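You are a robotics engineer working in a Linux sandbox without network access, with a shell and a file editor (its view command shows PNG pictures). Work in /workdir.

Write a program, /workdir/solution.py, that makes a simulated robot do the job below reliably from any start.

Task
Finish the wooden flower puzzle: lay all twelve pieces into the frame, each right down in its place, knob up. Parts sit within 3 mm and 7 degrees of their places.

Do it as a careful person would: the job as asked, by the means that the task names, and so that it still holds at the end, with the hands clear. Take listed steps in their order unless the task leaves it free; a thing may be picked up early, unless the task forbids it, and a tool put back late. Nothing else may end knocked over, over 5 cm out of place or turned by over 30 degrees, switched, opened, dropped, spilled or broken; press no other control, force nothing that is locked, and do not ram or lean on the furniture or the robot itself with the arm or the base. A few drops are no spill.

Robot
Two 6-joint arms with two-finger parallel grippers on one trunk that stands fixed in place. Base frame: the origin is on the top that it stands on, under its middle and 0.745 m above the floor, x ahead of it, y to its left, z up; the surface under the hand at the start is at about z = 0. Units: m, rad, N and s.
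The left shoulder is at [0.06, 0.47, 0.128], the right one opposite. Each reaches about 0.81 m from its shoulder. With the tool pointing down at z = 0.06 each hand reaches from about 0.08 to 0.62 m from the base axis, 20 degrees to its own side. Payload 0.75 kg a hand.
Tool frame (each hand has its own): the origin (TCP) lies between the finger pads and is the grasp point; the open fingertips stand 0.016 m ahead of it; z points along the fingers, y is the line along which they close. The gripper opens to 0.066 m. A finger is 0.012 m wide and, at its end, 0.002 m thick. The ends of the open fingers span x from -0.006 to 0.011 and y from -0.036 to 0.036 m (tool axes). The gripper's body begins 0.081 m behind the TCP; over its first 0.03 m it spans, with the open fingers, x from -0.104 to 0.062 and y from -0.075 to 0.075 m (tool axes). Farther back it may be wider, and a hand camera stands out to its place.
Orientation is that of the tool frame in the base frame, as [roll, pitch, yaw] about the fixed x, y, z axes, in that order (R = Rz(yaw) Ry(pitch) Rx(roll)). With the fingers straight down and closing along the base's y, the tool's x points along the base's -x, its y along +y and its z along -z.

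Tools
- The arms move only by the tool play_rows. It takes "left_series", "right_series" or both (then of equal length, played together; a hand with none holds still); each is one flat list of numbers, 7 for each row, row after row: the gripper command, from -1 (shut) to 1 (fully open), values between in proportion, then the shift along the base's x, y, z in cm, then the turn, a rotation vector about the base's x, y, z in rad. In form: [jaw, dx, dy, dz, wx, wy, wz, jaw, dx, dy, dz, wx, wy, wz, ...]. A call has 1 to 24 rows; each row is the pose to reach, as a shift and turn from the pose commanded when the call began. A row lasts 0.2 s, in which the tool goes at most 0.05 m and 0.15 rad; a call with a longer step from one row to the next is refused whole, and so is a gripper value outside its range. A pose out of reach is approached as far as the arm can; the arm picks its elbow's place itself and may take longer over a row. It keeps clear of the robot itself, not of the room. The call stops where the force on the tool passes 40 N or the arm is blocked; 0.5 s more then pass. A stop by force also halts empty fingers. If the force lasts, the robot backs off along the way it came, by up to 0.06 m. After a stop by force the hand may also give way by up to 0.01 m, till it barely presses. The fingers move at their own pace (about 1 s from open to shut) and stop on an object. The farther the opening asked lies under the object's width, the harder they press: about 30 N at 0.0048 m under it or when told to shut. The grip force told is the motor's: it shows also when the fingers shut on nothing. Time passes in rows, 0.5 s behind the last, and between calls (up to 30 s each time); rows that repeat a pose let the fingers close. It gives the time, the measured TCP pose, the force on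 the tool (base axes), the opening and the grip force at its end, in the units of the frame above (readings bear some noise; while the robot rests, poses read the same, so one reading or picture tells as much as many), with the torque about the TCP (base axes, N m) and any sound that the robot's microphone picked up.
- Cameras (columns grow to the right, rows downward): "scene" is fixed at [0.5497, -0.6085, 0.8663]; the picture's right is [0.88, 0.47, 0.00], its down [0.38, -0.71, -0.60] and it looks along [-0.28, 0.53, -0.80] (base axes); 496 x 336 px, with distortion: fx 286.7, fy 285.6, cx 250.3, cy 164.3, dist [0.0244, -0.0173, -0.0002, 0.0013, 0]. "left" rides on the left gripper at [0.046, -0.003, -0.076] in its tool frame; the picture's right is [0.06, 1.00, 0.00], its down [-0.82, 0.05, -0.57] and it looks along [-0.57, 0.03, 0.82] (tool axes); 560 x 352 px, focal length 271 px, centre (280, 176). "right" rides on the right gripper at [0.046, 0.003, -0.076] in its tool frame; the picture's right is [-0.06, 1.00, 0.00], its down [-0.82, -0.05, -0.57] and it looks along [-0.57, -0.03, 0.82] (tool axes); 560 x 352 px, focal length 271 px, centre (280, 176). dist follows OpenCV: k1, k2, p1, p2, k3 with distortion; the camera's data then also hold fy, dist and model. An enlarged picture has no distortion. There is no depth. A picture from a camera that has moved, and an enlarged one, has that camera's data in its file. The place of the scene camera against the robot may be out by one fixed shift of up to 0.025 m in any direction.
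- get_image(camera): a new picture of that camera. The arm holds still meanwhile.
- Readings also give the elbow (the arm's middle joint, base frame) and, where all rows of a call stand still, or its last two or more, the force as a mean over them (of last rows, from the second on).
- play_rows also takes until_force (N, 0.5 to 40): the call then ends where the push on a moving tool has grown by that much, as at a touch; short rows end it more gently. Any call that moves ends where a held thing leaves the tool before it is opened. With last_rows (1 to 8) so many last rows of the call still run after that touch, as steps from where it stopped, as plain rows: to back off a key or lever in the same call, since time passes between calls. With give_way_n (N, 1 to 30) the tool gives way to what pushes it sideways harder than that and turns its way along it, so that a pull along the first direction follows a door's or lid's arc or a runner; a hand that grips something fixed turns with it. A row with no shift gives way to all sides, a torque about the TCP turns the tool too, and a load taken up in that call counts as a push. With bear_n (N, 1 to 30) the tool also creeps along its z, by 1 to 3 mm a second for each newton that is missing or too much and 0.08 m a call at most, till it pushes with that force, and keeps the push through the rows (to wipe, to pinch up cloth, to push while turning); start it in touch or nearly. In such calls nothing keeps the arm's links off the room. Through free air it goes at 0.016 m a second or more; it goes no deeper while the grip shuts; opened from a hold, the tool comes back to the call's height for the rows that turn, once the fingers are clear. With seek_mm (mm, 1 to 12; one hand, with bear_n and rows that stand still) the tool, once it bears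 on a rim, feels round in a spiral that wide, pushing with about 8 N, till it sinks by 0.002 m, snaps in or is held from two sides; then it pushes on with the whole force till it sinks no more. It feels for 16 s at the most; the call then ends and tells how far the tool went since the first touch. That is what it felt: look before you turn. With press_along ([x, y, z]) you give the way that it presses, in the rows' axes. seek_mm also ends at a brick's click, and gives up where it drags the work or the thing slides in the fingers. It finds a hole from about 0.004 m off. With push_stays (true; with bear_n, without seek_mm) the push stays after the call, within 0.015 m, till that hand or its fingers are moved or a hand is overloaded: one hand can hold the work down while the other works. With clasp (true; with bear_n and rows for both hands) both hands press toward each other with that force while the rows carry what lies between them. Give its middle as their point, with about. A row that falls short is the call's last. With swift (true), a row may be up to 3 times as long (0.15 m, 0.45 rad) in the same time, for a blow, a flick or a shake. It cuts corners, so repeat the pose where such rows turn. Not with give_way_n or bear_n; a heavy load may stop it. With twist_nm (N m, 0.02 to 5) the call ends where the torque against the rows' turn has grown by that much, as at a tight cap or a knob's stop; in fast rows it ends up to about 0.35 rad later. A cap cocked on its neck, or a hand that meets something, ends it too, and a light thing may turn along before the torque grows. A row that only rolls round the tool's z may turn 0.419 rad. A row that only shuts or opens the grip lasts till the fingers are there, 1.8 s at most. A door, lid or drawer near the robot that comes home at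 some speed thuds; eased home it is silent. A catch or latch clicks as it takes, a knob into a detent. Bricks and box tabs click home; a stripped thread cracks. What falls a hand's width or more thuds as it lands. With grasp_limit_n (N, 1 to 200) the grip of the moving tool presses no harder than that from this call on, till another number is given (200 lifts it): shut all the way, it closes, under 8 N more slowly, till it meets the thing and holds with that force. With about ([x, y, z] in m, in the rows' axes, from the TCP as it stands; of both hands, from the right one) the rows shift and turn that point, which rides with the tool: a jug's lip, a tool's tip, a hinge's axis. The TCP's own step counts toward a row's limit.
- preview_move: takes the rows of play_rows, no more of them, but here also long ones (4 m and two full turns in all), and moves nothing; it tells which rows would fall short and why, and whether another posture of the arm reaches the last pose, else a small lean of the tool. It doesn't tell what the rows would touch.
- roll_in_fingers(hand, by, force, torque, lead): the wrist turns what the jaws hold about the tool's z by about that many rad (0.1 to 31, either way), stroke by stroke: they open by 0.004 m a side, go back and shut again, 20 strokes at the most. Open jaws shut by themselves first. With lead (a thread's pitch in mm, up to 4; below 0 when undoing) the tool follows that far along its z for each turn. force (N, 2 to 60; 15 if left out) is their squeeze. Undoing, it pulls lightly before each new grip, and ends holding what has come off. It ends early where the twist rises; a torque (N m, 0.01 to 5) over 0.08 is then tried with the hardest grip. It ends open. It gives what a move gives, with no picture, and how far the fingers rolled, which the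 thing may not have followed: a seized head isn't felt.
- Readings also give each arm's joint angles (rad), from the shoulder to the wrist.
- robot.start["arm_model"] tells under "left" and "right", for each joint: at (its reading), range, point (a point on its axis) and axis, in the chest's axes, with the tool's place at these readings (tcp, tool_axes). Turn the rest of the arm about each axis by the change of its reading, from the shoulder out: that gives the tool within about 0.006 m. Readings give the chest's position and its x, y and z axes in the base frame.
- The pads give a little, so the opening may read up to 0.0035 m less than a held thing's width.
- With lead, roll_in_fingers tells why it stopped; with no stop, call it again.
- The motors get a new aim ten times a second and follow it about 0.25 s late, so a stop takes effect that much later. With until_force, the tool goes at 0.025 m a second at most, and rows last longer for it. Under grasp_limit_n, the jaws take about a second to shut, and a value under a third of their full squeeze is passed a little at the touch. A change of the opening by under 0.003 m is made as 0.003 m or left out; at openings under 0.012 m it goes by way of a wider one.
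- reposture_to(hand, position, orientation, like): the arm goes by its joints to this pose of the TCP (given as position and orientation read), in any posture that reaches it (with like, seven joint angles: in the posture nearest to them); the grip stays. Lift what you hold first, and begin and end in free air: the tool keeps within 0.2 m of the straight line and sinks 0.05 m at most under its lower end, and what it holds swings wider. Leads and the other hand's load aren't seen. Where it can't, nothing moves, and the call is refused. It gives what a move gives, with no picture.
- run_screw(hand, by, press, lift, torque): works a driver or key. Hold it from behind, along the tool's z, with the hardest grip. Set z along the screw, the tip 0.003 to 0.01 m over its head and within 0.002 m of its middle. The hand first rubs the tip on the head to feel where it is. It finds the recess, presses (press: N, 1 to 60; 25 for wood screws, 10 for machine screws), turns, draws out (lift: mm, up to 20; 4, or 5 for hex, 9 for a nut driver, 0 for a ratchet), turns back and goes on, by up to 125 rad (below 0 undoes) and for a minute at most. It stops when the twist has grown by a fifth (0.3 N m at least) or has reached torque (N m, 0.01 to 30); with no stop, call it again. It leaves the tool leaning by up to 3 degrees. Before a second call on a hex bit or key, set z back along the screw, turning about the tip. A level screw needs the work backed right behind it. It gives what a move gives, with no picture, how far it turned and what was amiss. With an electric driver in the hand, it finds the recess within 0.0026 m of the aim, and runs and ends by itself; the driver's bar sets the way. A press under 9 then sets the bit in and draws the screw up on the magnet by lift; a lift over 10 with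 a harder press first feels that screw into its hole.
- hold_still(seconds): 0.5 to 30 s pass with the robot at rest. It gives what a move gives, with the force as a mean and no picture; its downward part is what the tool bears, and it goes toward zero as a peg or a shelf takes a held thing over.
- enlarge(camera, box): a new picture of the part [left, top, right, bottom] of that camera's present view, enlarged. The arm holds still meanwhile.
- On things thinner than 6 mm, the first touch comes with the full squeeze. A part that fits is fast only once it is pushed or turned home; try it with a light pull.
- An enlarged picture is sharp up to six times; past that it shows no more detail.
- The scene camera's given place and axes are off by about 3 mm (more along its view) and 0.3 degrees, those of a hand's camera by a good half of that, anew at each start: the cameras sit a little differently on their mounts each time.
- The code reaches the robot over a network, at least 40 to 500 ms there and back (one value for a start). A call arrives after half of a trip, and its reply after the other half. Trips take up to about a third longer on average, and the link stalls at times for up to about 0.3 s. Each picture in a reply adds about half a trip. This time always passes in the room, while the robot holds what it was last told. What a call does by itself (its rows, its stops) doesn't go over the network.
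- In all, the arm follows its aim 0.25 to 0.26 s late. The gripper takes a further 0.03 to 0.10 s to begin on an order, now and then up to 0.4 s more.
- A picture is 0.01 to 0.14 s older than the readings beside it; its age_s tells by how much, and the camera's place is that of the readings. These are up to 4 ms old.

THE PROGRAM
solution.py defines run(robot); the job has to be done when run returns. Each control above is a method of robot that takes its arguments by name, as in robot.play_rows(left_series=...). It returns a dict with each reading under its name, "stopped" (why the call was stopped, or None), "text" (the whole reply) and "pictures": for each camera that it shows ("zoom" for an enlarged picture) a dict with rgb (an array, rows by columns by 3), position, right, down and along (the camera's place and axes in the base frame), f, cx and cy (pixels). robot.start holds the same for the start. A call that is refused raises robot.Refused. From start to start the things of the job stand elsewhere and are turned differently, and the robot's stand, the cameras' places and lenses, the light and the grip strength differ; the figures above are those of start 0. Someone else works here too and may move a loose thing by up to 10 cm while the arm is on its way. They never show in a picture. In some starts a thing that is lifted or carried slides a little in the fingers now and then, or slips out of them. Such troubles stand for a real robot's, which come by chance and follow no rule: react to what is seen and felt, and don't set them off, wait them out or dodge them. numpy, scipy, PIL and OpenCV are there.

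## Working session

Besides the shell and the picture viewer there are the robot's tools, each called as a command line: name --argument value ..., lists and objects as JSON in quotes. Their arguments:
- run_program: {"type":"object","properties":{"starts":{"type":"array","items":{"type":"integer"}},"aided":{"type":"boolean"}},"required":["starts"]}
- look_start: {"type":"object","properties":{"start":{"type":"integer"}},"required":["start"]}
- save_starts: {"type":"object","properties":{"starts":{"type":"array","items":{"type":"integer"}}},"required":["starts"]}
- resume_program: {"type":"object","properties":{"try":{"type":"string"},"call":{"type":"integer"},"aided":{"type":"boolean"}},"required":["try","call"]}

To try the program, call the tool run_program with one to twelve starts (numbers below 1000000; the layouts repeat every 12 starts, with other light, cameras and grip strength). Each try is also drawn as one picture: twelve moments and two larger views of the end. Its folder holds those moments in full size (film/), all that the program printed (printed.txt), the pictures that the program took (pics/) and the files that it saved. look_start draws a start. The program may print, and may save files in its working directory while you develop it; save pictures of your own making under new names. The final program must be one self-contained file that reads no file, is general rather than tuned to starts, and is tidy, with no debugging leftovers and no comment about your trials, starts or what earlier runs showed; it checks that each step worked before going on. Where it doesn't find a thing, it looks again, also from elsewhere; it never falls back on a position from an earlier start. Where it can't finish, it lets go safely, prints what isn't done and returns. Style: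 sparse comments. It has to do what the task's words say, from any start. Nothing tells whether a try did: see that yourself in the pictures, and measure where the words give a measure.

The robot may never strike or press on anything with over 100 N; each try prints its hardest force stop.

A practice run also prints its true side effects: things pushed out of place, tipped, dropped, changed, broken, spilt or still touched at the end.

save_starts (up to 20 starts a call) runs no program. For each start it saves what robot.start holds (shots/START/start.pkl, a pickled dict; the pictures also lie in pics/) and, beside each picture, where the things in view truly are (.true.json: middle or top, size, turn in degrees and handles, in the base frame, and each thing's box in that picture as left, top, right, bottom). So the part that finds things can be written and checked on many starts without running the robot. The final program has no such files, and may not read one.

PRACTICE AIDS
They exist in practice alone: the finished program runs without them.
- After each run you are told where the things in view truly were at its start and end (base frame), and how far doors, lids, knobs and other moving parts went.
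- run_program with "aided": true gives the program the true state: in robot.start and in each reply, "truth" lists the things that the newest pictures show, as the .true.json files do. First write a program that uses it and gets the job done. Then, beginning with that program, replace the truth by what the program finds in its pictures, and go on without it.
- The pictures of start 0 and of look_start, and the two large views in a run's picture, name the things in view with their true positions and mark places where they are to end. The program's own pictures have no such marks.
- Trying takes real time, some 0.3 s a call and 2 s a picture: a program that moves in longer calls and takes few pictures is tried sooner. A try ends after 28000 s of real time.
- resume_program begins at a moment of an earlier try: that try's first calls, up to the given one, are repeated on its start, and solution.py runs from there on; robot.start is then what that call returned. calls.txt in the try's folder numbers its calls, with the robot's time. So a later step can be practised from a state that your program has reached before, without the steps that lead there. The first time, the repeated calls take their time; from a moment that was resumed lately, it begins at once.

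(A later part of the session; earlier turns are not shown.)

```bash
cd /workdir && ls runs/017_start0 runs/017_start1 && cut -c1-400 runs/017_start0/notes.txt | head -150
```

```text
runs/017_start0:
calls.txt
film
film.png
log.pkl
notes.txt
pics
printed.txt
solution.py

runs/017_start1:
calls.txt
film
film.png
log.pkl
notes.txt
pics
printed.txt
solution.py
[1 8s] search 0.78 629
[6 30s] sighted right 6 0.21 [291.6 -12.5  18. ] [-0.  -3.9 -0.9 67.7 32.2 14.3]
[7 38s] search 0.58 668
[12 68s] sighted left 6 0.63 [307.5 -22.1  18. ] [ -6.8  -6.3   4.9  34.5 -13.2   7.1]
[13 78s] search 0.77 617
[13 78s] sighted right 7 0.63 [307.5 -22.   18. ] [-36.4  -7.1   5.8  67.6  28.8   7.7]
[19 97s] survey [('middle', 0.61, [350.0, -300.0]), ('long leaf', 0.77, [458.0, -301.0]), ('petal', 0.64, [461.0, -426.0]), ('petal', 0.66, [346.0, -412.0]), ('broad leaf', 0.68, [202.0, -414.0]), ('petal', 0.67, [228.0, -273.0])]
[25 115s] survey [('middle', 0.61, [350.0, -300.0]), ('long leaf', 0.77, [458.0, -301.0]), ('petal', 0.64, [461.0, -426.0]), ('petal', 0.66, [346.0, -412.0]), ('broad leaf', 0.68, [202.0, -414.0]), ('petal', 0.67, [228.0, -273.0]), ('petal', 0.66, [342.0, 267.0]), ('large leaf', 0.79, [332.0, 379.0]), ('petal', 0.67, [461.0, 170.0]), ('stalk', 0.72, [422.0, 316.0]), ('small leaf', 0.66, [249.0, 26
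[27 121s] inspect large leaf 0.64 135 [-1.5 -0.5  0.6  2.9  2.1  1.9]
[27 121s] ===== large leaf 0 left 0.0 50.0 [225.   0.]
[28 126s] pick 32 0.71 134 [-0.1  0.   0.1  2.  -1.2 -0.3] [-1.7 -0.4  0.3 -1.8  3.1  9. ]
[29 129s] pick 0 0.65 121 [ 0.1 -0.2 -0.2  0.3 -1.1  2.3] [ 0.4  0.7 -0.2 -0.7 -2.3  6.1]
[29 132s] aim [0. 0. 0. 0. 0. 0.] 0.5
[30 134s] held 0.66 69 change [ 0.6 -0.1  0.6 16.2 15.9 -9.6] knob [3.1 0.8 7.5] axis [ 0.9 21.4]
[31 134s] track 0.73 129 [ 0.5  0.1  0.2  0.4 -0.7 -0.9]
[32 143s] track 0.65 109 [-0.3  0.1  0.1 -0.7  0.3 -0.2]
[32 163s] descent a(-0.0 1.3 z25.3 y3 F1) a(1.8 0.6 z24.9 y1 F2) a(1.0 -0.7 z21.8 y1 F2) a(-0.4 -0.4 z20.8 y1 F1) a(0.1 -0.6 z18.9 y1 F2) a(0.8 -0.6 z17.7 y2 F2) a(0.0 -0.8 z14.3 y-0 F2) p(-0.1 -0.8 z12.2 y0 F2) p(0.2 -0.8 z11.7 y0 F3) p(1.2 1.1 z11.0 y2 F3) p(0.3 1.1 z9.0 y2 F3) p(-0.1 -0.2 z8.1 y2 F3) p(-0.2 -0.2 z6.3 y3 F2) p(-0.1 -0.2 z6.0 y1 F4) p(0.0 -0.0 z5.8 y1 F4) p(-0.1 0.3 z3.5 y1 F3) p
[32 167s] descent e(-1.4 0.3 z1.0 y1 F8) e(-1.4 0.3 z1.1 y1 F5) e(-1.4 0.3 z1.1 y1 F4) e(-1.4 0.2 z1.0 y1 F3) | tilt [2.  2.2]
[33 173s] track 0.62 370 [-0.3  0.4 -0.1 -0.3  0.8  4.2]
[34 174s] track 0.67 472 [ 0.5 -0.3  0.1  0.4 -0.6 -1.1]
[34 174s] check! large leaf True 0.69 0.52 240 [ 0.3 -0.3 -0.1  7.1 -4.9  1.5]
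[36 182s] inspect long leaf 0.73 130 [ -0.1  -0.3  -1.9 -30.9  36.5   0.3]
[36 182s] ===== long leaf 1 right 0.0 50.0 [0. 0.]
[37 191s] pick 32 0.73 123 [ 0.1  0.3  0.3 -2.3  6.7 -0.2] [ 3.1  3.1 -1.9  0.3  0.6  5.7]
[38 193s] pick 0 0.74 120 [-0.   0.   0.1 -0.6  1.6 -0.8] [1.6 1.4 0.3 7.9 1.1 5.3]
[38 197s] aim [0. 0. 0. 0. 0. 0.] 0.5
[39 205s] held 0.77 63 change [  -1.3    1.2   -2.5    2.2    7.2 -133.8] knob [3.9 1.2 9.4] axis [-9.5  4.1]
[40 205s] track 0.75 192 [-0.7 -0.2  0.2 -0.3  1.9 -1. ]
[41 212s] track 0.74 114 [-0.1  0.2  0.2 -1.7  1.2 -1. ]
[41 222s] descent a(-0.8 -2.5 z23.4 y5 F2) a(0.5 -1.4 z22.5 y4 F3) a(0.6 0.6 z21.1 y-2 F2) a(-0.6 1.1 z17.2 y-1 F1) a(-1.2 1.1 z14.3 y-1 F2) p(-1.9 1.3 z11.1 y0 F-1) p(-1.2 1.0 z8.9 y-0 F-1) p(0.0 0.5 z7.7 y-1 F0) p(1.2 -0.9 z7.7 y-2 F2) p(1.3 -1.2 z7.6 y-2 F1) p(1.5 0.1 z6.3 y-1 F2) p(1.3 0.9 z4.6 y-1 F4) p(1.2 1.1 z3.7 y-2 F2) p(1.0 1.4 z2.9 y-2 F2) p(1.0 1.3 z2.8 y-5 F2) p(1.0 1.3 z2.7 y-5 F3) 
[41 222s] descent e(1.1 1.2 z1.5 y-5 F1) | tilt [15.8 10.1]
[42 229s] track 0.47 440 [  0.2   0.5  -1.8  20.2 -10.8  -1.8]
[43 231s] track 0.51 231 [ -1.4  -3.4   5.4 -29.    4.4   0.5]
[43 231s] check! long leaf True 0.84 0.57 241 [ -0.4   1.5  -0.5   9.4 -17.2   3.6]
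[45 236s] inspect broad leaf 0.31 110 [-1.5 -1.7 -0.5  8.7  4.1 29.4]
[47 240s] inspect broad leaf 0.54 118 [ -0.5  -1.5  -3.3  22.6 -13.2  15.8]
[47 240s] ===== broad leaf 2 right 0.04 50.0 [165.   -6.9]
[48 246s] pick 32 0.65 117 [ 0.3 -0.3 -0.2  4.1 -2.1 -1.2] [-0.8  0.3  2.6  4.4 14.2  9.5]
[49 249s] pick 0 0.59 110 [ 0.3 -0.4  0.4 -0.  -0.6 -0.9] [-0.3 -0.2  1.2  6.7  6.6  4.2]
[49 252s] aim [0. 0. 0. 0. 0. 0.] 0.5
[50 255s] held 0.7 51 change [-0.6 -1.2  1.  20.6  7.9  0.8] knob [2.7 1.6 7.7] axis [125.4  25.2]
[51 255s] track 0.7 153 [ 1.3  2.8 -3.9 10.4  6.1  4.8]
[52 261s] track 0.69 134 [-0.2  0.1  0.2 -0.  -1.2 -0.3]
[52 279s] descent a(0.4 -2.2 z17.1 y-1 F2) a(-0.4 -0.1 z13.0 y-4 F2) a(0.5 0.1 z12.5 y4 F3) a(-0.2 0.0 z9.8 y4 F2) p(0.2 0.4 z8.5 y4 F3) p(-0.8 0.2 z7.1 y3 F2) p(-0.4 0.2 z6.7 y3 F3) p(-0.4 0.2 z5.7 y3 F3) p(-0.5 0.1 z5.7 y3 F5) p(-0.6 0.0 z5.6 y3 F6) s(-1.3 -0.4 z4.2 y3 F5) p(-1.3 -0.4 z4.2 y3 F8) s(-1.4 -0.3 z4.1 y3 F8) s(-1.5 -0.4 z4.0 y1 F8) s(-1.5 -0.3 z3.9 y2 F8) s(-1.5 -0.3 z3.9 y2 F8) s(-1
[52 282s] descent e(0.8 0.0 z3.3 y2 F8) e(0.8 0.0 z3.3 y2 F4) e(0.8 0.0 z3.3 y2 F3) e(0.8 0.0 z3.3 y2 F2) | tilt [1.5 6.4]
[53 286s] track 0.62 510 [ 1.9  1.6  0.1 -0.   0.6  4.3]
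[54 288s] track 0.54 439 [-1.7  0.1 -1.8 21.9 -1.6 -6.5]
[54 288s] check! broad leaf True 0.89 0.5 220 [ -0.7   0.5  -0.5 -17.5  -1.5   6.5]
[56 296s] inspect small leaf 0.64 90 [  2.1  -0.4  -4.7 -38.2  42.   -2.4]
[56 296s] ===== small leaf 3 left 0.0 50.0 [0. 0.]
[57 300s] pick 32 0.63 88 [-0.1  0.1  0.1  4.3  5.2 -1.1] [-2.1  0.5 -0.8 -0.3 -2.8  1.2]
[58 302s] pick 0 0.57 81 [ -0.1   0.    0.3 -12.2   9.4   1.2] [-1.2  1.  -0.6 -6.1  5.3  1.5]
[58 306s] aim [0. 0. 0. 0. 0. 0.] 0.5
[59 312s] held 0.71 40 change [ 0.6  0.6  0.2  7.3 -7.4 -5.5] knob [2.3 0.5 8.6] axis [11.  -8.4]
[60 312s] track 0.54 184 [  1.1  -0.3   1.2 -21.9  -1.4   3.7]
[61 319s] track 0.64 182 [-0.1  0.1  0.   0.8  1.2  0.7]
[61 338s] descent a(1.0 0.8 z24.7 y-3 F0) a(0.3 0.9 z23.1 y-2 F0) a(-0.5 0.8 z20.1 y-3 F0) a(0.6 -0.9 z18.4 y-4 F0) a(0.7 -1.0 z17.2 y-4 F1) a(-0.1 -1.2 z14.5 y-1 F0) p(0.5 0.3 z13.7 y-1 F0) p(1.1 0.3 z13.6 y-1 F2) p(0.9 0.2 z13.5 y-1 F1) p(0.7 0.2 z12.4 y-1 F2) p(0.4 -1.4 z11.5 y-2 F1) p(-1.2 -0.1 z10.3 y1 F1) p(0.5 -0.1 z8.9 y2 F3) p(-0.1 0.1 z7.1 y-0 F2) p(-0.4 0.1 z6.5 y-0 F4) p(0.5 0.2 z6.0 y
[61 341s] descent e(1.2 -0.4 z1.3 y0 F2) e(0.6 -0.4 z1.3 y1 F2) e(-0.3 -0.6 z1.4 y1 F2) e(-1.1 -0.5 z1.5 y1 F0) | tilt [-30.4 -15.8]
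[62 349s] track 0.54 592 [-1.2  2.4  0.2  1.7 -3.2  1.7]
[63 351s] track 0.56 521 [ 0.4 -0.6 -0.4 -2.3  4.1 -2.2]
[63 351s] check large leaf True 0.67 0.6 238 [ 0.1 -0.2  0.3  1.2 -9.9  1.5]
[63 351s] check broad leaf True 0.94 0.5 215 [-0.1  0.6 -1.  47.3 -1.1 -2.4]
[63 351s] check! small leaf True 0.81 0.43 168 [ 0.2 -0.6 -0.1 35.2 -5.2  3.9]
[65 356s] inspect stalk 0.73 104 [ -0.9   0.3   1.1   7.3 -31.2   3.1]
[65 356s] ===== stalk 4 left 0.08 50.0 [90.   6.9]
[66 361s] pick 32 0.75 123 [  0.    0.   -0.5 -23.2   2.   -1.6] [ 0.6 -0.4  1.5 -6.4  9.5  1.6]
[67 366s] pick 0 0.69 97 [ 0.2 -0.   0.1 -2.9  1.2  1. ] [-0.7 -0.8 -0.6 -1.1  0.2  1.7]
[67 369s] aim [0. 0. 0. 0. 0. 0.] 0.5
[68 373s] held 0.82 68 change [-0.2  0.7  0.2 -2.5  8.2  7.2] knob [1.  0.1 7.2] axis [-125.3  -10.7]
[69 373s] track 0.57 196 [-0.   0.5  0.6  0.3 -2.2  1.3]
[70 382s] track 0.44 160 [ 0.2  0.  -0.1 -0.1 -0.   0.1]
[70 393s] descent a(-0.2 0.1 z24.2 y-1 F2) a(0.5 0.1 z23.4 y-0 F1) a(1.1 -0.0 z22.6 y0 F2) a(-0.1 0.2 z19.4 y0 F2) a(-0.8 -0.2 z16.0 y1 F1) a(-0.2 -0.3 z15.5 y1 F3) a(0.9 -0.0 z15.1 y1 F3) a(-0.5 -0.0 z11.2 y0 F1) p(-1.1 -1.3 z8.5 y-1 F1) p(0.2 -1.5 z8.2 y-0 F2) p(0.2 0.4 z7.9 y1 F0) p(0.2 0.3 z5.9 y1 F2) p(0.7 0.4 z5.8 y1 F3) p(-0.0 0.5 z4.1 y1 F3) p(0.0 0.4 z3.8 y2 F3) p(0.5 -0.7 z1.6 y2 F3) p(0
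[70 396s] descent e(0.4 -0.2 z-0.1 y1 F7) e(0.4 -0.2 z-0.1 y1 F6) e(0.4 -0.2 z-0.1 y1 F3) e(0.2 -0.2 z-0.1 y-1 F1) | tilt [-3.2  5.9]
[71 400s] track 0.53 294 [ -1.5   0.5  -1.2   6.8 -23.3  10.2]
[72 402s] track 0.5 456 [  1.6  -0.5   0.6 -13.6  24.3  -8.6]
[72 402s] check broad leaf False 0.62 0.41 181 [  0.4   0.7  -0.7  29.9 -10.3 -16.1]
[72 402s] check! stalk True 0.97 0.62 242 [-0.2  0.1  0.1 39.9 -2.3 -1.2]
[74 411s] inspect petal 0.75 91 [ -0.    0.1  -2.1 -22.5 -25.5   2.8]
[74 411s] ===== petal 10 left 0.15 50.0 [ 60.  -13.8]
[75 417s] pick 32 0.62 91 [-0.4  0.3  0.2  3.7 -2.   0.7] [-0.9 -0.7  1.1 -0.7  4.8  5.1]
[75 418s] STOP time: 418.2 left_position: [0.1905, 0.3725, 0.0433] left_orientation: [3.085, 0.14, 3.122] left_wrist_force: [-0.8, -1.9, 3.2] left_ft_torque: [0.02, 0.11, 0.1] left_gripper_width: 0.0356 left_grasp_force: 0.0 left_joint angles: [0.813, -0.501, 0.0, 2.71, -0.18, 0.881, 0.909] left_elbow: [-0.003, 0.5371, 0.4198] left hand out of reach, approached as far as the arm can: row 4 (row 4:
[75 418s] SETBACK a move was cut short: out of reach
[77 428s] inspect petal 0.75 91 [-0.1 -0.3  0.   0.2  4.4 -0.8]
[77 428s] ===== petal 9 left 0.15 50.0 [240.   13.8]
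[77 435s] STOP time: 434.9 left_position: [0.1763, 0.3727, 0.0632] left_orientation: [-3.068, -0.131, -0.025] left_wrist_force: [0.4, -0.3, 2.7] left_ft_torque: [0.01, 0.1, -0.05] left_gripper_width: 0.0356 left_grasp_force: 0.1 left_joint angles: [0.894, -0.588, 0.0, 2.683, -0.175, 1.025, -2.178] left_elbow: [-0.0131, 0.5611, 0.411] left hand out of reach, approached as far as the arm can: row 1 
[77 435s] SETBACK a move was cut short: out of reach
[79 448s] inspect petal 0.76 91 [-0.  -0.  -0.   0.1 -0.8 -0. ]
[79 448s] ===== petal 8 left 0.15 50.0 [240.   13.8]
[79 455s] STOP time: 454.8 left_position: [0.1752, 0.3725, 0.0633] left_orientation: [-3.072, -0.131, -0.016] left_wrist_force: [0.6, -0.6, 3.5] left_ft_torque: [0.0, 0.1, 0.0] left_gripper_width: 0.0356 left_grasp_force: 0.1 left_joint angles: [0.895, -0.592, 0.0, 2.684, -0.171, 1.026, -2.171] left_elbow: [-0.0141, 0.5619, 0.41] left hand out of reach, approached as far as the arm can: row 1 (row
[79 455s] SETBACK a move was cut short: out of reach
[81 468s] inspect petal 0.76 91 [-0.2  0.   0.2  0.4  0.6  0.4]
[81 468s] ===== petal 5 left 0.17 50.0 [ 45.  -13.8]
[82 472s] pick 32 0.56 91 [ 0.   0.7 -0.3  2.3 -2.9  1.8] [-2.  -1.2  0.6  2.7 -5.  -5. ]
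[83 477s] pick 0 0.56 79 [-0.1 -0.1  0.3 -0.2  0.7 -0.1] [-0.3  0.   1.7 -5.4  8.8 -0.3]
[83 480s] aim [-2.   0.   0.   0.   0.   1.1] 1.1
[84 485s] held 0.8 31 change [-0.6  0.2 -4.1  7.7  4.7  2.2] knob [ 1.8  0.5 13.5] axis [230.5 -14.4]
[85 485s] track 0.86 66 [ 0.5 -0.8 -0.2  9.2  2.1 -1.5]
[86 491s] track 0.86 58 [-0.2  0.3  0.4 -0.7 -0.5  0.4]
[86 500s] descent a(0.4 2.7 z20.8 y-5 F3) a(-0.1 1.7 z17.8 y-5 F2) a(-0.0 -1.0 z15.1 y-0 F2) a(0.4 -1.0 z13.6 y-0 F3) p(0.7 -1.3 z12.8 y-3 F2) p(0.4 -1.1 z11.3 y-2 F3) p(-0.6 -0.0 z8.2 y-2 F1) p(-0.2 0.3 z7.9 y-1 F2) p(-0.0 0.4 z7.1 y-1 F1) p(0.1 -0.1 z6.2 y-4 F2) p(0.4 0.1 z5.0 y-4 F3) p(0.4 -0.0 z4.4 y-4 F3) p(0.2 -0.0 z2.5 y-6 F3) p(0.3 -0.1 z1.9 y-6 F4) p(0.1 -0.1 z0.8 y-4 F7) | tilt [-3.3  9.
[86 507s] descent e(0.1 -0.1 z0.7 y-6 F6) e(0.1 -0.1 z0.7 y-6 F2) h(0.5 -2.7 z0.8 y-3 F4) h(0.6 -2.8 z1.0 y1 F2) h(0.6 -2.7 z0.8 y8 F2) h(0.6 -2.5 z0.9 y4 F5) h(0.6 -2.4 z0.8 y4 F3) h(0.8 -1.9 z0.6 y8 F3) h(-0.6 -0.2 z1.3 y3 F2) | tilt [-10.8  72. ]
[87 512s] track 0.58 344 [-1.4  1.1 -0.3 -7.6 -9.6 -0.3]
[88 514s] track 0.62 178 [ 0.7 -1.  -0.7  7.9 11.9 -6. ]
[88 514s] check! petal True 1.0 0.63 181 [ 0.6 -0.6  0.1 -2.9 -0.8 -2.6]
[90 522s] inspect petal 0.74 91 [  2.1   1.8  -2.9 -34.6  90.1  26.4]
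[90 522s] ===== petal 6 left 0.06 50.0 [30.   6.9]
[91 530s] pick 32 0.75 89 [ 0.1  0.6  0.3 -1.9  2.1  1.8] [0.7 2.6 1.3 1.6 6.4 5.5]
[92 535s] pick 0 0.68 74 [ 0.3 -0.2  0.2 -1.2 -0.4 -0.7] [ 1.8 -0.3 -1.5  2.8  6.3 -2.8]
[92 539s] aim [-1.2  0.   0.   0.   0.  -0.5] 0.86
[93 546s] held 0.89 28 change [-0.6  0.4 -0.9  4.5 -4.1 -1.8] knob [1.7 0.6 8.4] axis [-114.5   -2.7]
[94 546s] track 0.5 178 [-0.4  0.5 -0.  -7.1 -1.3 -1.8]
[95 555s] track 0.43 143 [ 0.2  0.1  0.4  1.9 -3.4  2.3]
[95 563s] descent a(0.3 1.4 z24.4 y0 F2) a(-0.2 -0.5 z21.8 y1 F1) a(0.8 -0.5 z21.8 y1 F2) a(0.2 -0.9 z19.0 y1 F1) a(1.1 -0.7 z18.9 y1 F2) a(-0.5 0.1 z17.2 y3 F1) a(-0.4 -0.0 z15.3 y3 F3) a(0.8 -0.0 z12.9 y3 F4) p(0.5 -0.2 z11.3 y-1 F2) p(0.0 -0.1 z9.6 y-1 F2) p(-0.7 -0.6 z7.6 y-1 F1) p(-0.7 -0.6 z7.5 y-1 F2) p(1.8 -0.5 z5.9 y-0 F3) p(1.6 0.3 z5.6 y2 F2) p(0.1 -0.0 z2.6 y2 F3) p(0.1 -0.3 z1.2 y2 F4
[95 571s] descent e(0.2 -0.2 z1.2 y2 F4) e(0.2 -0.2 z1.2 y2 F3) e(0.1 -0.3 z1.2 y2 F1) h(-2.2 -1.2 z2.2 y1 F-0) h(-2.1 -1.2 z2.3 y6 F0) h(-0.8 -1.0 z2.4 y5 F3) h(-1.0 -1.0 z2.4 y6 F0) h(-0.7 -1.0 z2.4 y6 F1) h(-0.7 -1.0 z2.4 y6 F2) h(-0.5 -0.9 z2.3 y8 F3) | tilt [-15.5  30.4]
[96 574s] track 0.45 429 [-0.9  0.1  0.1  0.5  7.1 -4.2]
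[97 577s] track 0.57 212 [  0.4  -0.6   1.    4.6 -18.    1.4]
[97 577s] check! petal True 1.0 0.56 178 [-0.3  0.2 -0.1 -4.5 -6.9  3.6]
[99 585s] inspect petal 0.74 91 [ 3.1 -0.1 -5.1  3.4 64.2 18.6]
[99 585s] ===== petal 7 left 0.06 50.0 [315.    6.9]
[100 593s] pick 32 0.79 90 [ 0.6 -0.1  0.3  0.5  3.7 -0.2] [ 0.9 -1.5 -0.5  3.6  2.8  1.6]
[101 597s] pick 0 0.68 73 [-0.2 -0.2  0.  -1.2 -3.3  0.6] [ 0.5  0.8 -0.8 -4.8 -4.1  1.1]
[101 600s] aim [0.  0.1 0.  0.  0.  3.6] 0.39
[102 607s] held 0.87 31 change [  0.4   0.3  -5.   -8.5 -15.2   3.4] knob [ 3.7  0.4 12.2] axis [-95.8 -11.2]
[103 607s] track 0.41 214 [-0.1  0.8 -0.3 -0.8 11.1  1. ]
[104 616s] track 0.32 186 [-0.2 -1.3 -1.5 -7.   2.4 -9. ]
[104 627s] descent a(-1.4 0.2 z30.2 y-4 F-2) a(-1.0 0.0 z27.5 y-6 F-0) a(0.7 0.0 z27.3 y-4 F2) a(1.5 -0.4 z25.6 y-4 F2) a(-1.3 -0.2 z21.2 y-5 F0) a(-1.1 -0.3 z18.6 y-4 F-0) a(3.2 -0.3 z18.3 y-2 F3) a(0.0 -0.2 z13.9 y-3 F0) p(-0.1 -0.2 z13.7 y-3 F1) p(0.2 -0.3 z13.6 y-2 F1) p(-0.0 -0.3 z11.0 y-2 F3) p(0.2 -0.4 z10.8 y-2 F2) p(0.2 -0.4 z10.6 y-2 F2) p(0.6 -0.3 z8.8 y-2 F2) p(0.3 0.1 z6.9 y-2 F3) p(0
[104 632s] descent e(-0.4 -0.6 z1.0 y2 F5) e(-0.4 -0.6 z1.0 y2 F2) e(-0.7 -0.5 z1.0 y2 F1) e(-1.0 -0.5 z1.0 y3 F1) h(-2.4 -0.6 z1.0 y4 F0) h(-2.2 -0.6 z1.1 y2 F-2) h(-0.4 -0.3 z1.3 y6 F1) | tilt [-7.2  6. ]
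[105 637s] track 0.4 480 [-0.2  0.4 -1.  -9.6  7.7 -2.8]
[106 639s] search 0.51 943
[107 642s] track 0.4 566 [ 1.3  0.2 -0.2  2.6  1.5 -8.1]
[108 645s] search 0.52 936
[109 649s] track 0.46 636 [ 1.   0.3 -0.2 -1.8  7.5 -3.5]
[110 652s] track 0.53 303 [  0.4  -0.5   0.3   9.1 -11.5   5.2]
[110 652s] check broad leaf False 0.71 0.46 202 [ -0.2   0.8  -0.5  70.3 -11.6 -16.8]
[110 652s] check! petal True 1.0 0.47 173 [ 0.1  0.1 -0.5  4.4 -0.6  1. ]
[112 663s] inspect petal 0.73 91 [  1.3  -0.   -3.4 -33.8   9.2  -0.4]
[112 663s] ===== petal 8 right 0.0 50.0 [15.  0.]
[113 672s] pick 32 0.76 88 [ 0.   0.5 -0.1 -3.4  4.7 -0.1] [1.1 3.8 1.  5.4 0.3 5.8]
[114 675s] pick 0 0.74 79 [ 0.1 -0.4  0.6 -0.3 -2.3  1.4] [ 1.7  2.8  1.1 -5.3 -2.7 -0.1]
[114 679s] aim [0. 0. 0. 0. 0. 0.] 0.49
[115 685s] held 0.93 32 change [-1.4  0.8  0.1 -8.   0.3 54.6] knob [4.2 1.3 6.4] axis [-5.4 12.6]
[116 685s] track 0.68 211 [-0.6  0.7 -0.  -5.9  8.  -2.5]
[117 694s] track 0.71 176 [-0.2 -0.2 -0.2 -1.2  3.6 -1.3]
[117 703s] descent a(0.5 1.4 z27.3 y-9 F2) a(1.0 1.0 z25.1 y-8 F2) a(0.4 -0.9 z24.7 y5 F2) a(0.7 -0.9 z22.8 y6 F2) a(-2.0 -0.7 z17.4 y10 F1) a(-0.4 -1.2 z17.0 y10 F2) a(0.9 -1.0 z15.7 y2 F3) a(1.3 -0.9 z12.9 y-2 F2) p(-0.4 -0.5 z10.2 y-1 F2) p(-0.9 0.0 z9.0 y-3 F2) p(0.4 0.5 z8.8 y-1 F3) p(0.0 0.9 z7.7 y-1 F2) p(-0.1 0.9 z6.8 y-1 F4) p(-0.9 -0.8 z4.4 y-5 F1) p(0.4 -0.5 z3.6 y-5 F2) p(0.3 -0.6 z2.3
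[117 710s] descent e(-0.5 0.1 z0.4 y-4 F6) e(-0.5 0.1 z0.5 y-4 F4) e(-0.5 0.1 z0.5 y-3 F3) e(-0.6 0.2 z0.5 y-3 F0) h(-1.0 -0.5 z0.5 y-3 F3) h(-1.0 -0.5 z0.5 y-3 F1) h(-0.5 -0.3 z0.4 y-1 F4) h(-0.5 -0.3 z0.4 y-1 F3) h(-0.4 -0.2 z0.4 y-3 F4) | tilt [-0.3 -7.4]
[118 715s] track 0.63 466 [  0.9   0.4   0.2   0.6 -10.4  -2.2]
[119 717s] track 0.6 632 [-0.6 -0.3  0.2 -2.1  3.3  5.1]
[119 717s] check broad leaf False 0.96 0.49 229 [ 0.4  0.1  0.1 48.3 25.   6.5]
[119 717s] check! petal True 1.0 0.6 178 [ 0.5 -0.3  0.1 -4.5 16.3 12.6]
[121 723s] inspect petal 0.73 89 [-0.5 -1.6 -4.3 23.4 -0.5  8.3]
[121 723s] ===== petal 9 right 0.0 50.0 [0. 0.]
```

```bash
cd /workdir && tail -n +151 runs/017_start0/notes.txt | grep -v '^\S* \S* pick ' | cut -c1-260 | head -150
```

```text
[123 734s] aim [-0.6  0.   0.   0.   0.   0.3] 0.68
[124 738s] held 0.93 34 change [ 0.7  1.3  1.  -3.2 -5.7 -2.7] knob [3.  1.3 7.1] axis [4.8 7.1]
[125 738s] track 0.59 279 [ 0.6  0.2 -0.1  0.   1.7 -1.2]
[126 744s] track 0.57 211 [-0.2 -0.1  0.3  0.4 -3.5 -1.1]
[126 755s] descent a(0.3 -1.0 z18.4 y1 F0) a(-0.1 -1.1 z16.3 y2 F0) a(-0.6 -0.6 z14.3 y1 F1) a(-0.1 -0.1 z13.7 y1 F1) p(0.0 0.1 z13.4 y1 F1) p(-0.2 0.2 z13.0 y1 F2) p(-0.1 0.3 z12.0 y1 F2) p(0.1 0.4 z11.5 y1 F2) p(0.1 0.5 z11.2 y0 F3) p(0.7 0.5 z10.8 y0 F3) p(
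[126 764s] descent e(-0.3 -0.1 z0.6 y-1 F6) e(-0.3 -0.2 z0.6 y-1 F5) e(-0.3 -0.2 z0.6 y-1 F2) e(-0.3 -0.2 z0.6 y-1 F1) h(-1.7 -0.2 z0.6 y-1 F0) h(-1.7 -0.2 z0.6 y-1 F5) h(-1.7 -0.2 z0.6 y-1 F3) h(-1.7 -0.2 z0.6 y-1 F2) h(-0.9 -0.1 z0.7 y-1 F3) h(-0.9 -0.1 z0.7
[127 768s] track 0.66 348 [ 1.1  1.6 -0.3  1.8  4.5 -0. ]
[128 770s] track 0.54 597 [-0.9 -0.8 -0.6  5.8 -0.7 -2.6]
[128 770s] check petal True 0.63 0.45 145 [  0.3  -0.2   0.  -27.6  30.3 -10.4]
[128 770s] check! petal True 1.0 0.57 180 [ 0.3 -0.1 -0.1  3.6  8.1 -3.9]
[130 776s] inspect petal 0.75 91 [-1.  -1.9 -3.2 55.4  9.4  2.1]
[130 776s] ===== petal 10 right 0.0 50.0 [0. 0.]
[132 795s] aim [ 0.  -0.1  0.   0.   0.  -2. ] 0.44
[133 799s] held 0.88 35 change [-2.5  1.3  0.1  2.9 -2.2  6.9] knob [4.9 1.2 5.9] axis [ 7.9 -7. ]
[134 799s] track 0.57 227 [ 0.5  0.9  0.4 -6.8 -5.7  6.2]
[135 808s] track 0.6 225 [-0.2 -0.3  0.5 -2.6  2.5 -4.1]
[135 827s] descent a(-0.5 2.0 z25.8 y-7 F0) a(2.6 0.6 z25.9 y-1 F2) a(1.8 -1.6 z25.1 y7 F0) a(0.9 -1.6 z22.3 y6 F2) a(0.4 -1.6 z20.4 y2 F3) a(-1.2 -1.6 z16.4 y3 F2) a(-0.9 -0.4 z14.0 y1 F1) p(-0.4 1.3 z12.5 y1 F3) p(-0.3 1.2 z10.7 y1 F2) p(0.5 0.5 z9.9 y1 F3) 
[135 834s] descent e(-1.3 1.2 z2.7 y-1 F5) e(-2.2 0.8 z2.7 y-1 F3) e(-2.4 0.9 z2.6 y-1 F3) e(-4.4 1.1 z2.2 y-3 F0) h(-4.5 1.9 z2.1 y-1 F0) h(-3.3 1.8 z2.2 y-4 F6) h(-2.8 1.3 z2.5 y-9 F7) h(-2.7 1.2 z2.6 y-6 F3) h(0.3 0.7 z2.7 y-7 F4) | tilt [42.  17.4]
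[136 839s] track 0.53 367 [ 0.4  1.6  0.1 -0.9 11.9 -5. ]
[137 840s] track 0.55 661 [-0.3 -0.5 -0.6  7.2 -8.  -5.6]
[137 840s] check petal True 1.0 0.55 169 [ 0.4 -0.  -0.7 -5.7 17.2 -1.1]
[137 840s] check petal True 0.82 0.54 163 [ 0.2 -0.3 -0.1 -5.8 20.5 -1.9]
[137 840s] check! petal True 1.0 0.55 178 [-0.2 -0.2 -0.8  3.6  3.6 -9.1]
[139 846s] inspect middle 0.6 105 [-1.6 -1.9 -2.1 34.4  3.7 -1.1]
[139 846s] ===== middle 11 right 0.0 50.0 [0. 0.]
[141 857s] aim [-0.4 -0.   0.   0.   0.  -1.3] 0.48
[142 861s] held 0.77 31 change [ 0.5  1.2  0.6 -6.9 16.9 -6.2] knob [1.9 1.3 6.4] axis [-15.9  11.1]
[143 861s] track 0.55 381 [-0.3 -0.3  0.8 -5.3 -5.5 -0.6]
[144 869s] track 0.57 333 [-0.3 -0.4  0.3 -1.9 -2.6 -4.2]
[144 896s] descent a(1.1 -0.0 z23.2 y1 F2) a(1.0 0.1 z21.4 y0 F2) a(1.1 0.2 z19.9 y-0 F3) a(0.9 0.2 z18.0 y1 F2) a(0.4 0.2 z16.0 y-1 F3) a(-0.1 0.2 z13.8 y-2 F3) p(-1.2 0.6 z11.4 y2 F2) p(-1.5 0.4 z10.5 y2 F3) p(-0.2 -0.6 z9.7 y-0 F3) p(-0.0 -0.6 z9.2 y-0 F3) 
[145 897s] held 0.71 31 change [  0.1  -0.   -0.1   4.9 -16.2  -5.4] knob [2.  1.2 6.5] axis [0.4 6.3]
[146 897s] track 0.52 371 [ 0.2  0.4 -0.2 -0.3  0.2  1.1]
[147 905s] track 0.56 327 [-0.2 -0.1  0.3  1.6 -0.7 -1.2]
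[147 926s] descent a(2.1 -0.7 z28.1 y2 F2) a(0.5 -0.7 z25.3 y2 F2) a(0.3 -0.4 z22.7 y3 F3) a(-0.8 -0.1 z19.6 y3 F1) a(-1.0 0.1 z17.2 y3 F1) a(-0.2 0.2 z15.4 y2 F1) a(1.2 0.2 z12.7 y4 F3) p(1.8 -0.0 z12.3 y5 F2) p(1.1 0.0 z10.7 y5 F2) p(0.5 0.1 z9.2 y4 F2) p(-0
[148 927s] held 0.52 35 change [   0.9   -0.     0.8  -24.2 -131.   -27. ] knob [2.8 1.5 5.8] axis [130.4  33.7]
[149 927s] track 0.55 389 [ 0.2  0.4 -0.4 -1.2  1.5  1.9]
[150 935s] track 0.57 315 [-0.1 -0.1  0.3  2.1  0.1 -0.3]
[150 958s] descent a(2.7 -0.5 z26.5 y2 F1) a(1.2 -0.3 z22.1 y3 F1) a(0.2 -0.4 z18.8 y4 F1) a(-0.5 -0.4 z16.7 y5 F1) a(0.0 -0.5 z15.8 y6 F1) a(-0.0 -0.2 z14.3 y6 F2) p(-1.5 0.7 z11.4 y7 F0) p(-1.0 1.0 z11.4 y2 F0) p(-1.2 0.2 z11.2 y-1 F0) p(-1.5 0.4 z10.0 y-1 F
[150 961s] descent e(-0.6 1.2 z1.6 y-14 F5) e(-0.5 1.2 z1.5 y-14 F2) e(-0.3 1.2 z1.5 y-14 F2) e(-0.3 1.3 z2.0 y-15 F1) | tilt [-6.7  3.9]
[151 966s] track 0.42 546 [ 0.8  0.4 -0.6  2.   1.9 -0.4]
[152 968s] track 0.43 782 [-1.1 -0.8 -0.3  0.2 -2.7 -4.8]
[152 968s] check petal False 0.69 0.39 145 [ -0.5   0.7   0.5 -13.2  11.9 -48.3]
[152 968s] check petal True 0.63 0.45 135 [ -0.3   0.1  -0.  -17.3   8.8   2.8]
[152 968s] check petal True 0.83 0.6 162 [ 0.7 -0.3 -0.3  0.8 16.4  9.8]
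[152 968s] check petal False 0.72 0.62 108 [   0.8   -1.5    2.9 -113.9  -90.7  -11.6]
[152 968s] check petal False 0.65 0.52 144 [   1.2   -0.4    3.5  -10.  -197.5   38.3]
[152 968s] check! middle False 1.0 0.32 202 [   -1.1    -0.5     2.5    13.4   -64.4 -1056.7]
[154 978s] inspect middle 0.53 104 [    0.8     0.8     0.4     3.4     7.1 -2069.3]
[154 978s] ===== middle 11 left 0.3 50.0 [300.   0.]
[156 989s] aim [-0. -0.  0.  0.  0.  0.] 0.27
[157 990s] held 0.75 28 change [ 1.1 -0.8  2.8  1.9 15.1 -4.2] knob [0.3 0.7 4.7] axis [-11.5   9.7]
[158 990s] track 0.35 444 [ 1.  -0.4  0.  -2.8  0.9  4.7]
[159 994s] search 0.31 714
[160 994s] search 0.34 661
[161 1000s] search 0.43 663
[162 1005s] held 0.73 28 change [-0.   0.   0.  -0.5 -0.6 -0.8] knob [0.3 0.7 4.7] axis [-10.8   9.4]
[163 1005s] track 0.37 441 [ 1.2 -0.6  0.  -2.3 -2.6 -2.4]
[164 1008s] search 0.35 721
[165 1008s] search 0.34 667
[166 1014s] search 0.39 668
[167 1014s] search 0.39 644
[168 1022s] search 0.35 587
[169 1022s] search 0.41 259
[170 1028s] search 0.32 795
[171 1028s] search 0.37 765
[172 1036s] search 0.48 797
[173 1040s] held 0.73 28 change [ -0.    0.    0.1 -11.3   2.4   2.1] knob [0.5 0.8 4.6] axis [-2.3 17.2]
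[174 1040s] track 0.36 440 [ 2.   0.8 -0.2 -1.6 -0.4  8.6]
[175 1043s] search 0.35 725
[176 1043s] search 0.33 684
[177 1050s] search 0.43 675
[177 1050s] SETBACK the frame does not show under the piece
[177 1075s] descent a(1.7 0.9 z30.9 y1 F1) a(1.3 0.8 z28.4 y1 F2) a(0.8 0.6 z26.2 y1 F2) a(-0.7 -0.0 z22.6 y1 F1) a(0.3 -0.3 z21.3 y2 F1) a(0.9 -0.2 z21.1 y2 F3) a(0.3 -0.2 z18.3 y2 F3) a(0.6 -0.2 z17.2 y2 F3) p(-0.5 -0.4 z15.6 y2 F3) p(-1.2 -0.5 z13.5 y2 F2) 
[179 1088s] inspect petal 0.73 91 [ 0.2  0.1  0.3 -0.5  3.6  1.6]
[179 1088s] ===== petal 7 right 0.06 50.0 [ 0.  -6.9]
[181 1104s] aim [0.  0.1 0.  0.  0.  1.8] 0.39
[182 1105s] held 0.84 29 change [ 0.8  1.3 -0.1 -0.3  8.6 -5.4] knob [0.5 1.3 8.1] axis [113.    5.6]
[183 1105s] track 0.56 333 [-0.2  0.3  0.4  8.8 -4.   0.5]
[184 1115s] track 0.52 240 [-0.2 -0.2  0.  -3.1 -0.1  0.1]
[184 1124s] descent a(2.8 -0.2 z28.9 y-7 F2) a(1.2 -0.4 z24.9 y1 F2) a(0.7 -0.3 z24.0 y3 F1) a(0.2 -0.2 z23.9 y1 F2) a(0.9 -0.2 z22.9 y1 F3) a(-2.0 -0.2 z19.0 y2 F1) a(-1.7 -0.2 z16.2 y2 F1) a(0.8 -0.3 z15.5 y1 F2) a(1.8 0.0 z13.8 y2 F2) p(1.1 0.8 z11.3 y4 F2)
[184 1128s] descent e(0.8 0.7 z1.1 y-5 F5) e(0.8 0.7 z1.1 y-5 F2) e(0.8 0.7 z1.1 y-5 F2) h(1.3 0.1 z1.1 y-3 F0) h(-0.1 0.0 z1.2 y1 F0) | tilt [2.7 9.4]
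[185 1134s] track 0.47 611 [-0.3 -0.5 -0.5 -5.5  1.4 -0.2]
[186 1136s] track 0.5 753 [-0.4  0.   0.1 -1.9  2.   2.6]
[186 1136s] check small leaf False 0.92 0.44 175 [   0.1    0.3    0.  -103.4  -19.6    9.4]
[186 1136s] check petal True 1.0 0.43 174 [ -0.3   0.2  -0.6  -2.1 -47.3 -10.5]
[186 1136s] check! petal True 0.82 0.53 160 [-0.2 -0.3  0.9 -1.7 20.8 -5.6]
[188 1146s] inspect middle 0.37 104 [-2.2 -0.7  0.1 13.3 70.1 17.8]
[190 1150s] inspect middle 0.57 105 [-2.1 -0.9 -3.7 12.1  2.6 20. ]
[190 1150s] ===== middle 11 left 0.48 50.0 [300.   0.]
[192 1166s] aim [-0.2 -0.1  0.   0.   0.  -5.1] 0.39
[193 1169s] held 0.72 31 change [  0.1   0.8   0.1  -3.9  14.  -18.9] knob [1.3 0.7 6.2] axis [ 0.  13.9]
[194 1169s] track 0.37 324 [ 0.8 -0.8  0.1  3.7 -2.3  0.3]
[195 1172s] search 0.33 734
[196 1172s] search 0.33 695
[197 1179s] search 0.37 666
[198 1179s] search 0.41 651
[199 1186s] search 0.36 603
[200 1186s] search 0.46 249
[201 1192s] held 0.76 30 change [ 0.   0.  -0.   2.5 -4.5  2.9] knob [1.3 0.7 6.2] axis [0.2 8.8]
[202 1192s] track 0.37 300 [  0.   -1.7   0.4   2.4  -4.7 -20. ]
[203 1195s] search 0.4 719
[204 1195s] search 0.32 664
[205 1202s] search 0.39 658
[206 1202s] search 0.39 634
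[207 1209s] search 0.33 590
[208 1209s] search 0.45 240
[209 1216s] held 0.75 30 change [-0.   0.  -0.   2.3  0.2  1.1] knob [1.3 0.6 6.2] axis [-1.8  7.8]
[210 1216s] track 0.36 298 [ 1.5 -0.7  0.4  2.7 -3.  -9.9]
[211 1219s] search 0.4 721
[212 1219s] search 0.33 659
[213 1225s] search 0.4 664
[214 1225s] search 0.39 638
[215 1233s] search 0.36 574
[216 1233s] search 0.42 237
[216 1233s] SETBACK the frame does not show under the piece
[216 1260s] descent a(1.0 1.6 z30.7 y-3 F1) a(1.0 0.5 z30.7 y-3 F2) a(-0.3 0.5 z27.5 y-3 F0) a(-0.2 0.2 z25.9 y-3 F2) a(0.9 0.2 z24.4 y-3 F3) a(0.9 -0.7 z21.8 y-1 F3) a(0.7 -0.6 z20.4 y-0 F2) a(0.7 -0.7 z17.7 y-2 F3) p(-0.3 -0.7 z15.2 y-2 F2) p(-0.3 -0.2 z13.0
[218 1274s] inspect petal 0.69 91 [ 1.2  1.5  0.3 -2.4  0.4  3.5]
[218 1274s] ===== petal 5 right 0.12 50.0 [270.   0.]
[220 1287s] aim [-0.1  0.   0.   0.   0.  -1.7] 0.54
[221 1288s] held 0.88 34 change [  1.1   1.9  -0.3 -17.2   3.2   4.2] knob [5.4 1.1 7.9] axis [12.1 -2.5]
[222 1288s] track 0.61 258 [ 1.5  0.5  0.   1.3 -3.4 -7.6]
[223 1297s] track 0.48 197 [-0.1 -0.1  0.1  0.1  1.2 -0.7]
[223 1312s] descent a(1.6 0.4 z28.3 y-3 F2) a(1.0 0.2 z25.7 y-4 F2) a(0.2 0.2 z23.6 y-5 F2) a(0.9 0.1 z23.5 y-5 F2) a(0.8 0.6 z21.9 y-5 F4) a(-1.7 0.3 z17.7 y-5 F1) a(-1.8 0.1 z15.7 y-5 F2) a(0.9 -0.1 z13.6 y-6 F3) p(-1.4 0.0 z10.1 y-6 F2) p(-1.8 0.2 z9.1 y-6 
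[223 1315s] descent e(-2.9 0.8 z3.2 y-5 F5) e(-2.9 0.8 z3.2 y-5 F3) e(-3.8 0.9 z2.9 y-5 F1) h(-3.5 1.6 z2.9 y-8 F3) | tilt [ 6.1 -7. ]
[224 1319s] track 0.44 335 [ 0.6  0.2 -0.3 -0.8  3.3  1.6]
[225 1321s] track 0.47 688 [-0.7 -0.6 -0.1 -0.3  3.5 -1. ]
[225 1321s] check! petal True 0.82 0.57 170 [ -0.1   0.3   0.    4.8   0.4 -20.3]
[225 1321s] check petal True 0.66 0.52 148 [-0.2 -0.4  0.6  2.6 15.2 -2.3]
[227 1326s] inspect middle 0.34 105 [ -1.2  -1.3   4.7 -11.  -16.1  -8.7]
[229 1330s] inspect middle 0.22 95 [   1.1   -3.2   15.6  -76.9 -333.3  -15. ]
[231 1334s] inspect middle 0.59 104 [-0.8  0.1 -0.4  1.8 -9.1 -3.3]
[231 1334s] ===== middle 11 right 0.32 50.0 [120.   0.]
[232 1341s] SETBACK the middle is not under the hand
[234 1349s] inspect petal 0.45 91 [  1.8   2.9   5.2 156.6 -38.9  19. ]
[234 1349s] ===== petal 10 right 0.17 50.0 [315.   0.]
[236 1361s] aim [-0.2  0.   0.   0.   0.  -0.3] 0.55
[237 1362s] held 0.78 35 change [ -2.3   3.4   1.3 -42.6  18.3  -1.2] knob [6.7 1.3 6. ] axis [22.6 41.8]
[238 1362s] track 0.63 305 [ 0.5  0.4  0.3 -0.  -6.6  0.4]
[239 1371s] track 0.62 189 [ 0.1 -0.1  0.3 -0.8  0.5 -2.7]
[239 1400s] descent a(0.5 0.9 z28.7 y-7 F0) a(2.3 0.9 z28.2 y1 F2) a(0.8 0.8 z25.0 y2 F1) a(-1.9 -0.6 z22.2 y9 F0) a(0.3 -0.4 z20.2 y2 F2) a(1.5 -0.6 z18.1 y-1 F2) a(0.7 -0.9 z15.5 y-1 F2) a(0.9 -0.7 z13.7 y-2 F3) p(-0.9 0.4 z12.1 y3 F2) p(-1.3 0.4 z11.7 y3 F3
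[239 1407s] descent e(-1.6 0.0 z1.0 y-2 F6) e(-1.6 0.0 z1.0 y-2 F4) e(-1.6 0.0 z1.0 y-2 F4) e(-2.0 -0.2 z1.0 y-2 F0) h(-2.5 0.5 z1.0 y-2 F2) h(-2.3 0.6 z1.0 y-2 F3) h(-2.1 0.5 z1.0 y-2 F4) h(-1.7 1.0 z1.0 y-5 F5) h(1.3 0.7 z1.0 y-6 F5) | tilt [31.2 -1.7]
[240 1411s] track 0.5 339 [ 0.7  2.1 -0.3 -0.8  1.  -9. ]
[241 1413s] track 0.5 656 [-0.8 -0.6 -0.2  4.7 -1.8 -2.4]
[241 1413s] check petal True 0.83 0.57 169 [ 0.6 -0.4 -0.1 -1.9 19.1  4.6]
[241 1413s] check petal False 0.72 0.41 161 [   0.3   -1.2    3.3 -108.5 -116.7   11.7]
[241 1413s] check! petal True 1.0 0.51 178 [-0.4 -0.4  0.3  2.9  8.5  8.5]
[243 1417s] inspect middle 0.33 105 [  0.2   0.1   7.   -1.3 -39.6 -37.1]
[245 1421s] inspect middle 0.19 103 [   1.7   -0.3   12.3   48.  -171.6  -93.7]
[247 1426s] inspect middle 0.61 105 [  0.2   2.1   0.2  -0.4  -2.  -28.4]
[247 1426s] ===== middle 11 right 0.29 50.0 [60.  0.]
```

View /workdir/runs/017_start0/film.png

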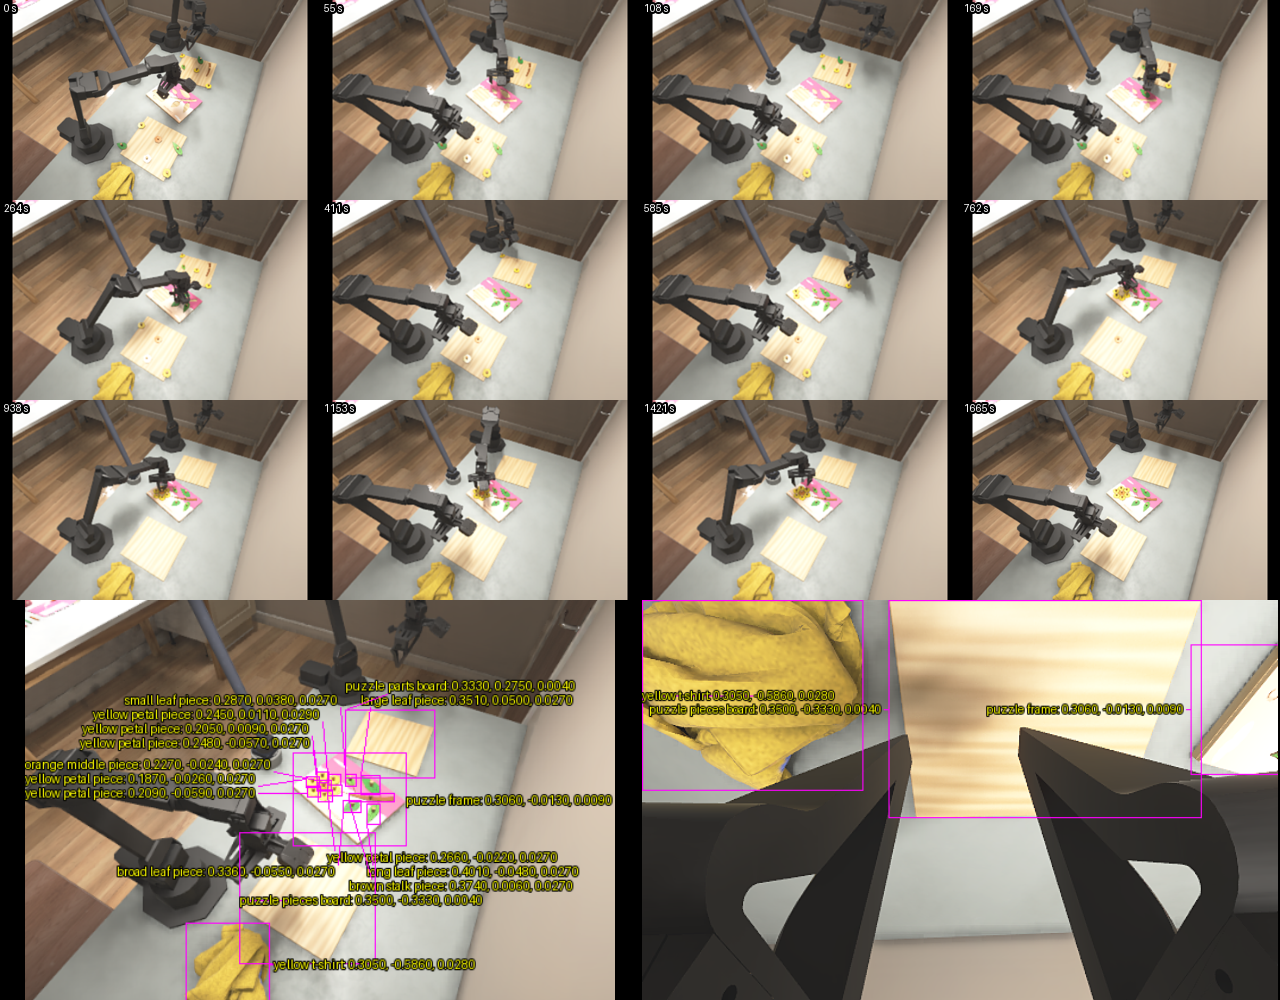

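```bash
cd /workdir && awk '/^\[247 1426s\] =====/{f=1} f' runs/017_start0/notes.txt | grep -v 'descent' | cut -c1-160 | head -70
```

```text
[247 1426s] ===== middle 11 right 0.29 50.0 [60.  0.]
[248 1431s] pick 32 0.35 103 [ -0.3  -2.1   4.3 -23.  -23.9  -0.8] [-0.5  1.3 -0.8  3.5  1.5 -0. ]
[249 1434s] pick 0 0.33 86 [ -0.2  -0.1   1.8 -79.9  85.    1.8] [ 1.4  1.1  0.1 -0.6  4.6 -3.7]
[249 1434s] SETBACK the middle is not under the hand
[256 1452s] survey [('middle', 1.0, [227.0, -26.0])]
[263 1471s] survey [('middle', 1.0, [227.0, -26.0]), ('middle', 0.35, [419.0, 26.0])]
[270 1489s] survey [('middle', 1.0, [227.0, -26.0]), ('middle', 0.35, [419.0, 26.0])]
[277 1507s] survey [('middle', 1.0, [227.0, -26.0]), ('middle', 0.35, [419.0, 26.0])]
[284 1528s] survey [('middle', 1.0, [227.0, -26.0]), ('middle', 0.35, [419.0, 26.0])]
[291 1550s] survey [('middle', 1.0, [227.0, -26.0]), ('middle', 0.35, [419.0, 26.0]), ('stalk', 0.35, [276.0, 117.0])]
[297 1564s] survey [('middle', 1.0, [227.0, -26.0]), ('middle', 0.35, [419.0, 26.0]), ('stalk', 0.35, [276.0, 117.0])]
[303 1579s] survey [('middle', 1.0, [227.0, -26.0]), ('middle', 0.35, [419.0, 26.0]), ('stalk', 0.35, [276.0, 117.0]), ('petal', 0.35, [273.0, -489.0])]
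[311 1599s] survey [('middle', 1.0, [227.0, -26.0]), ('middle', 0.35, [419.0, 26.0]), ('stalk', 0.35, [276.0, 117.0]), ('petal', 0.35, [273.0, -489.0]), ('middl
[319 1622s] survey [('middle', 1.0, [227.0, -26.0]), ('middle', 0.35, [419.0, 26.0]), ('stalk', 0.35, [276.0, 117.0]), ('petal', 0.35, [273.0, -489.0]), ('middl
[326 1641s] survey [('middle', 1.0, [227.0, -26.0]), ('middle', 0.35, [419.0, 26.0]), ('stalk', 0.35, [276.0, 117.0]), ('petal', 0.35, [273.0, -489.0]), ('middl
[333 1660s] survey [('middle', 1.0, [227.0, -26.0]), ('middle', 0.35, [419.0, 26.0]), ('stalk', 0.35, [276.0, 117.0]), ('petal', 0.35, [273.0, -489.0]), ('middl
```

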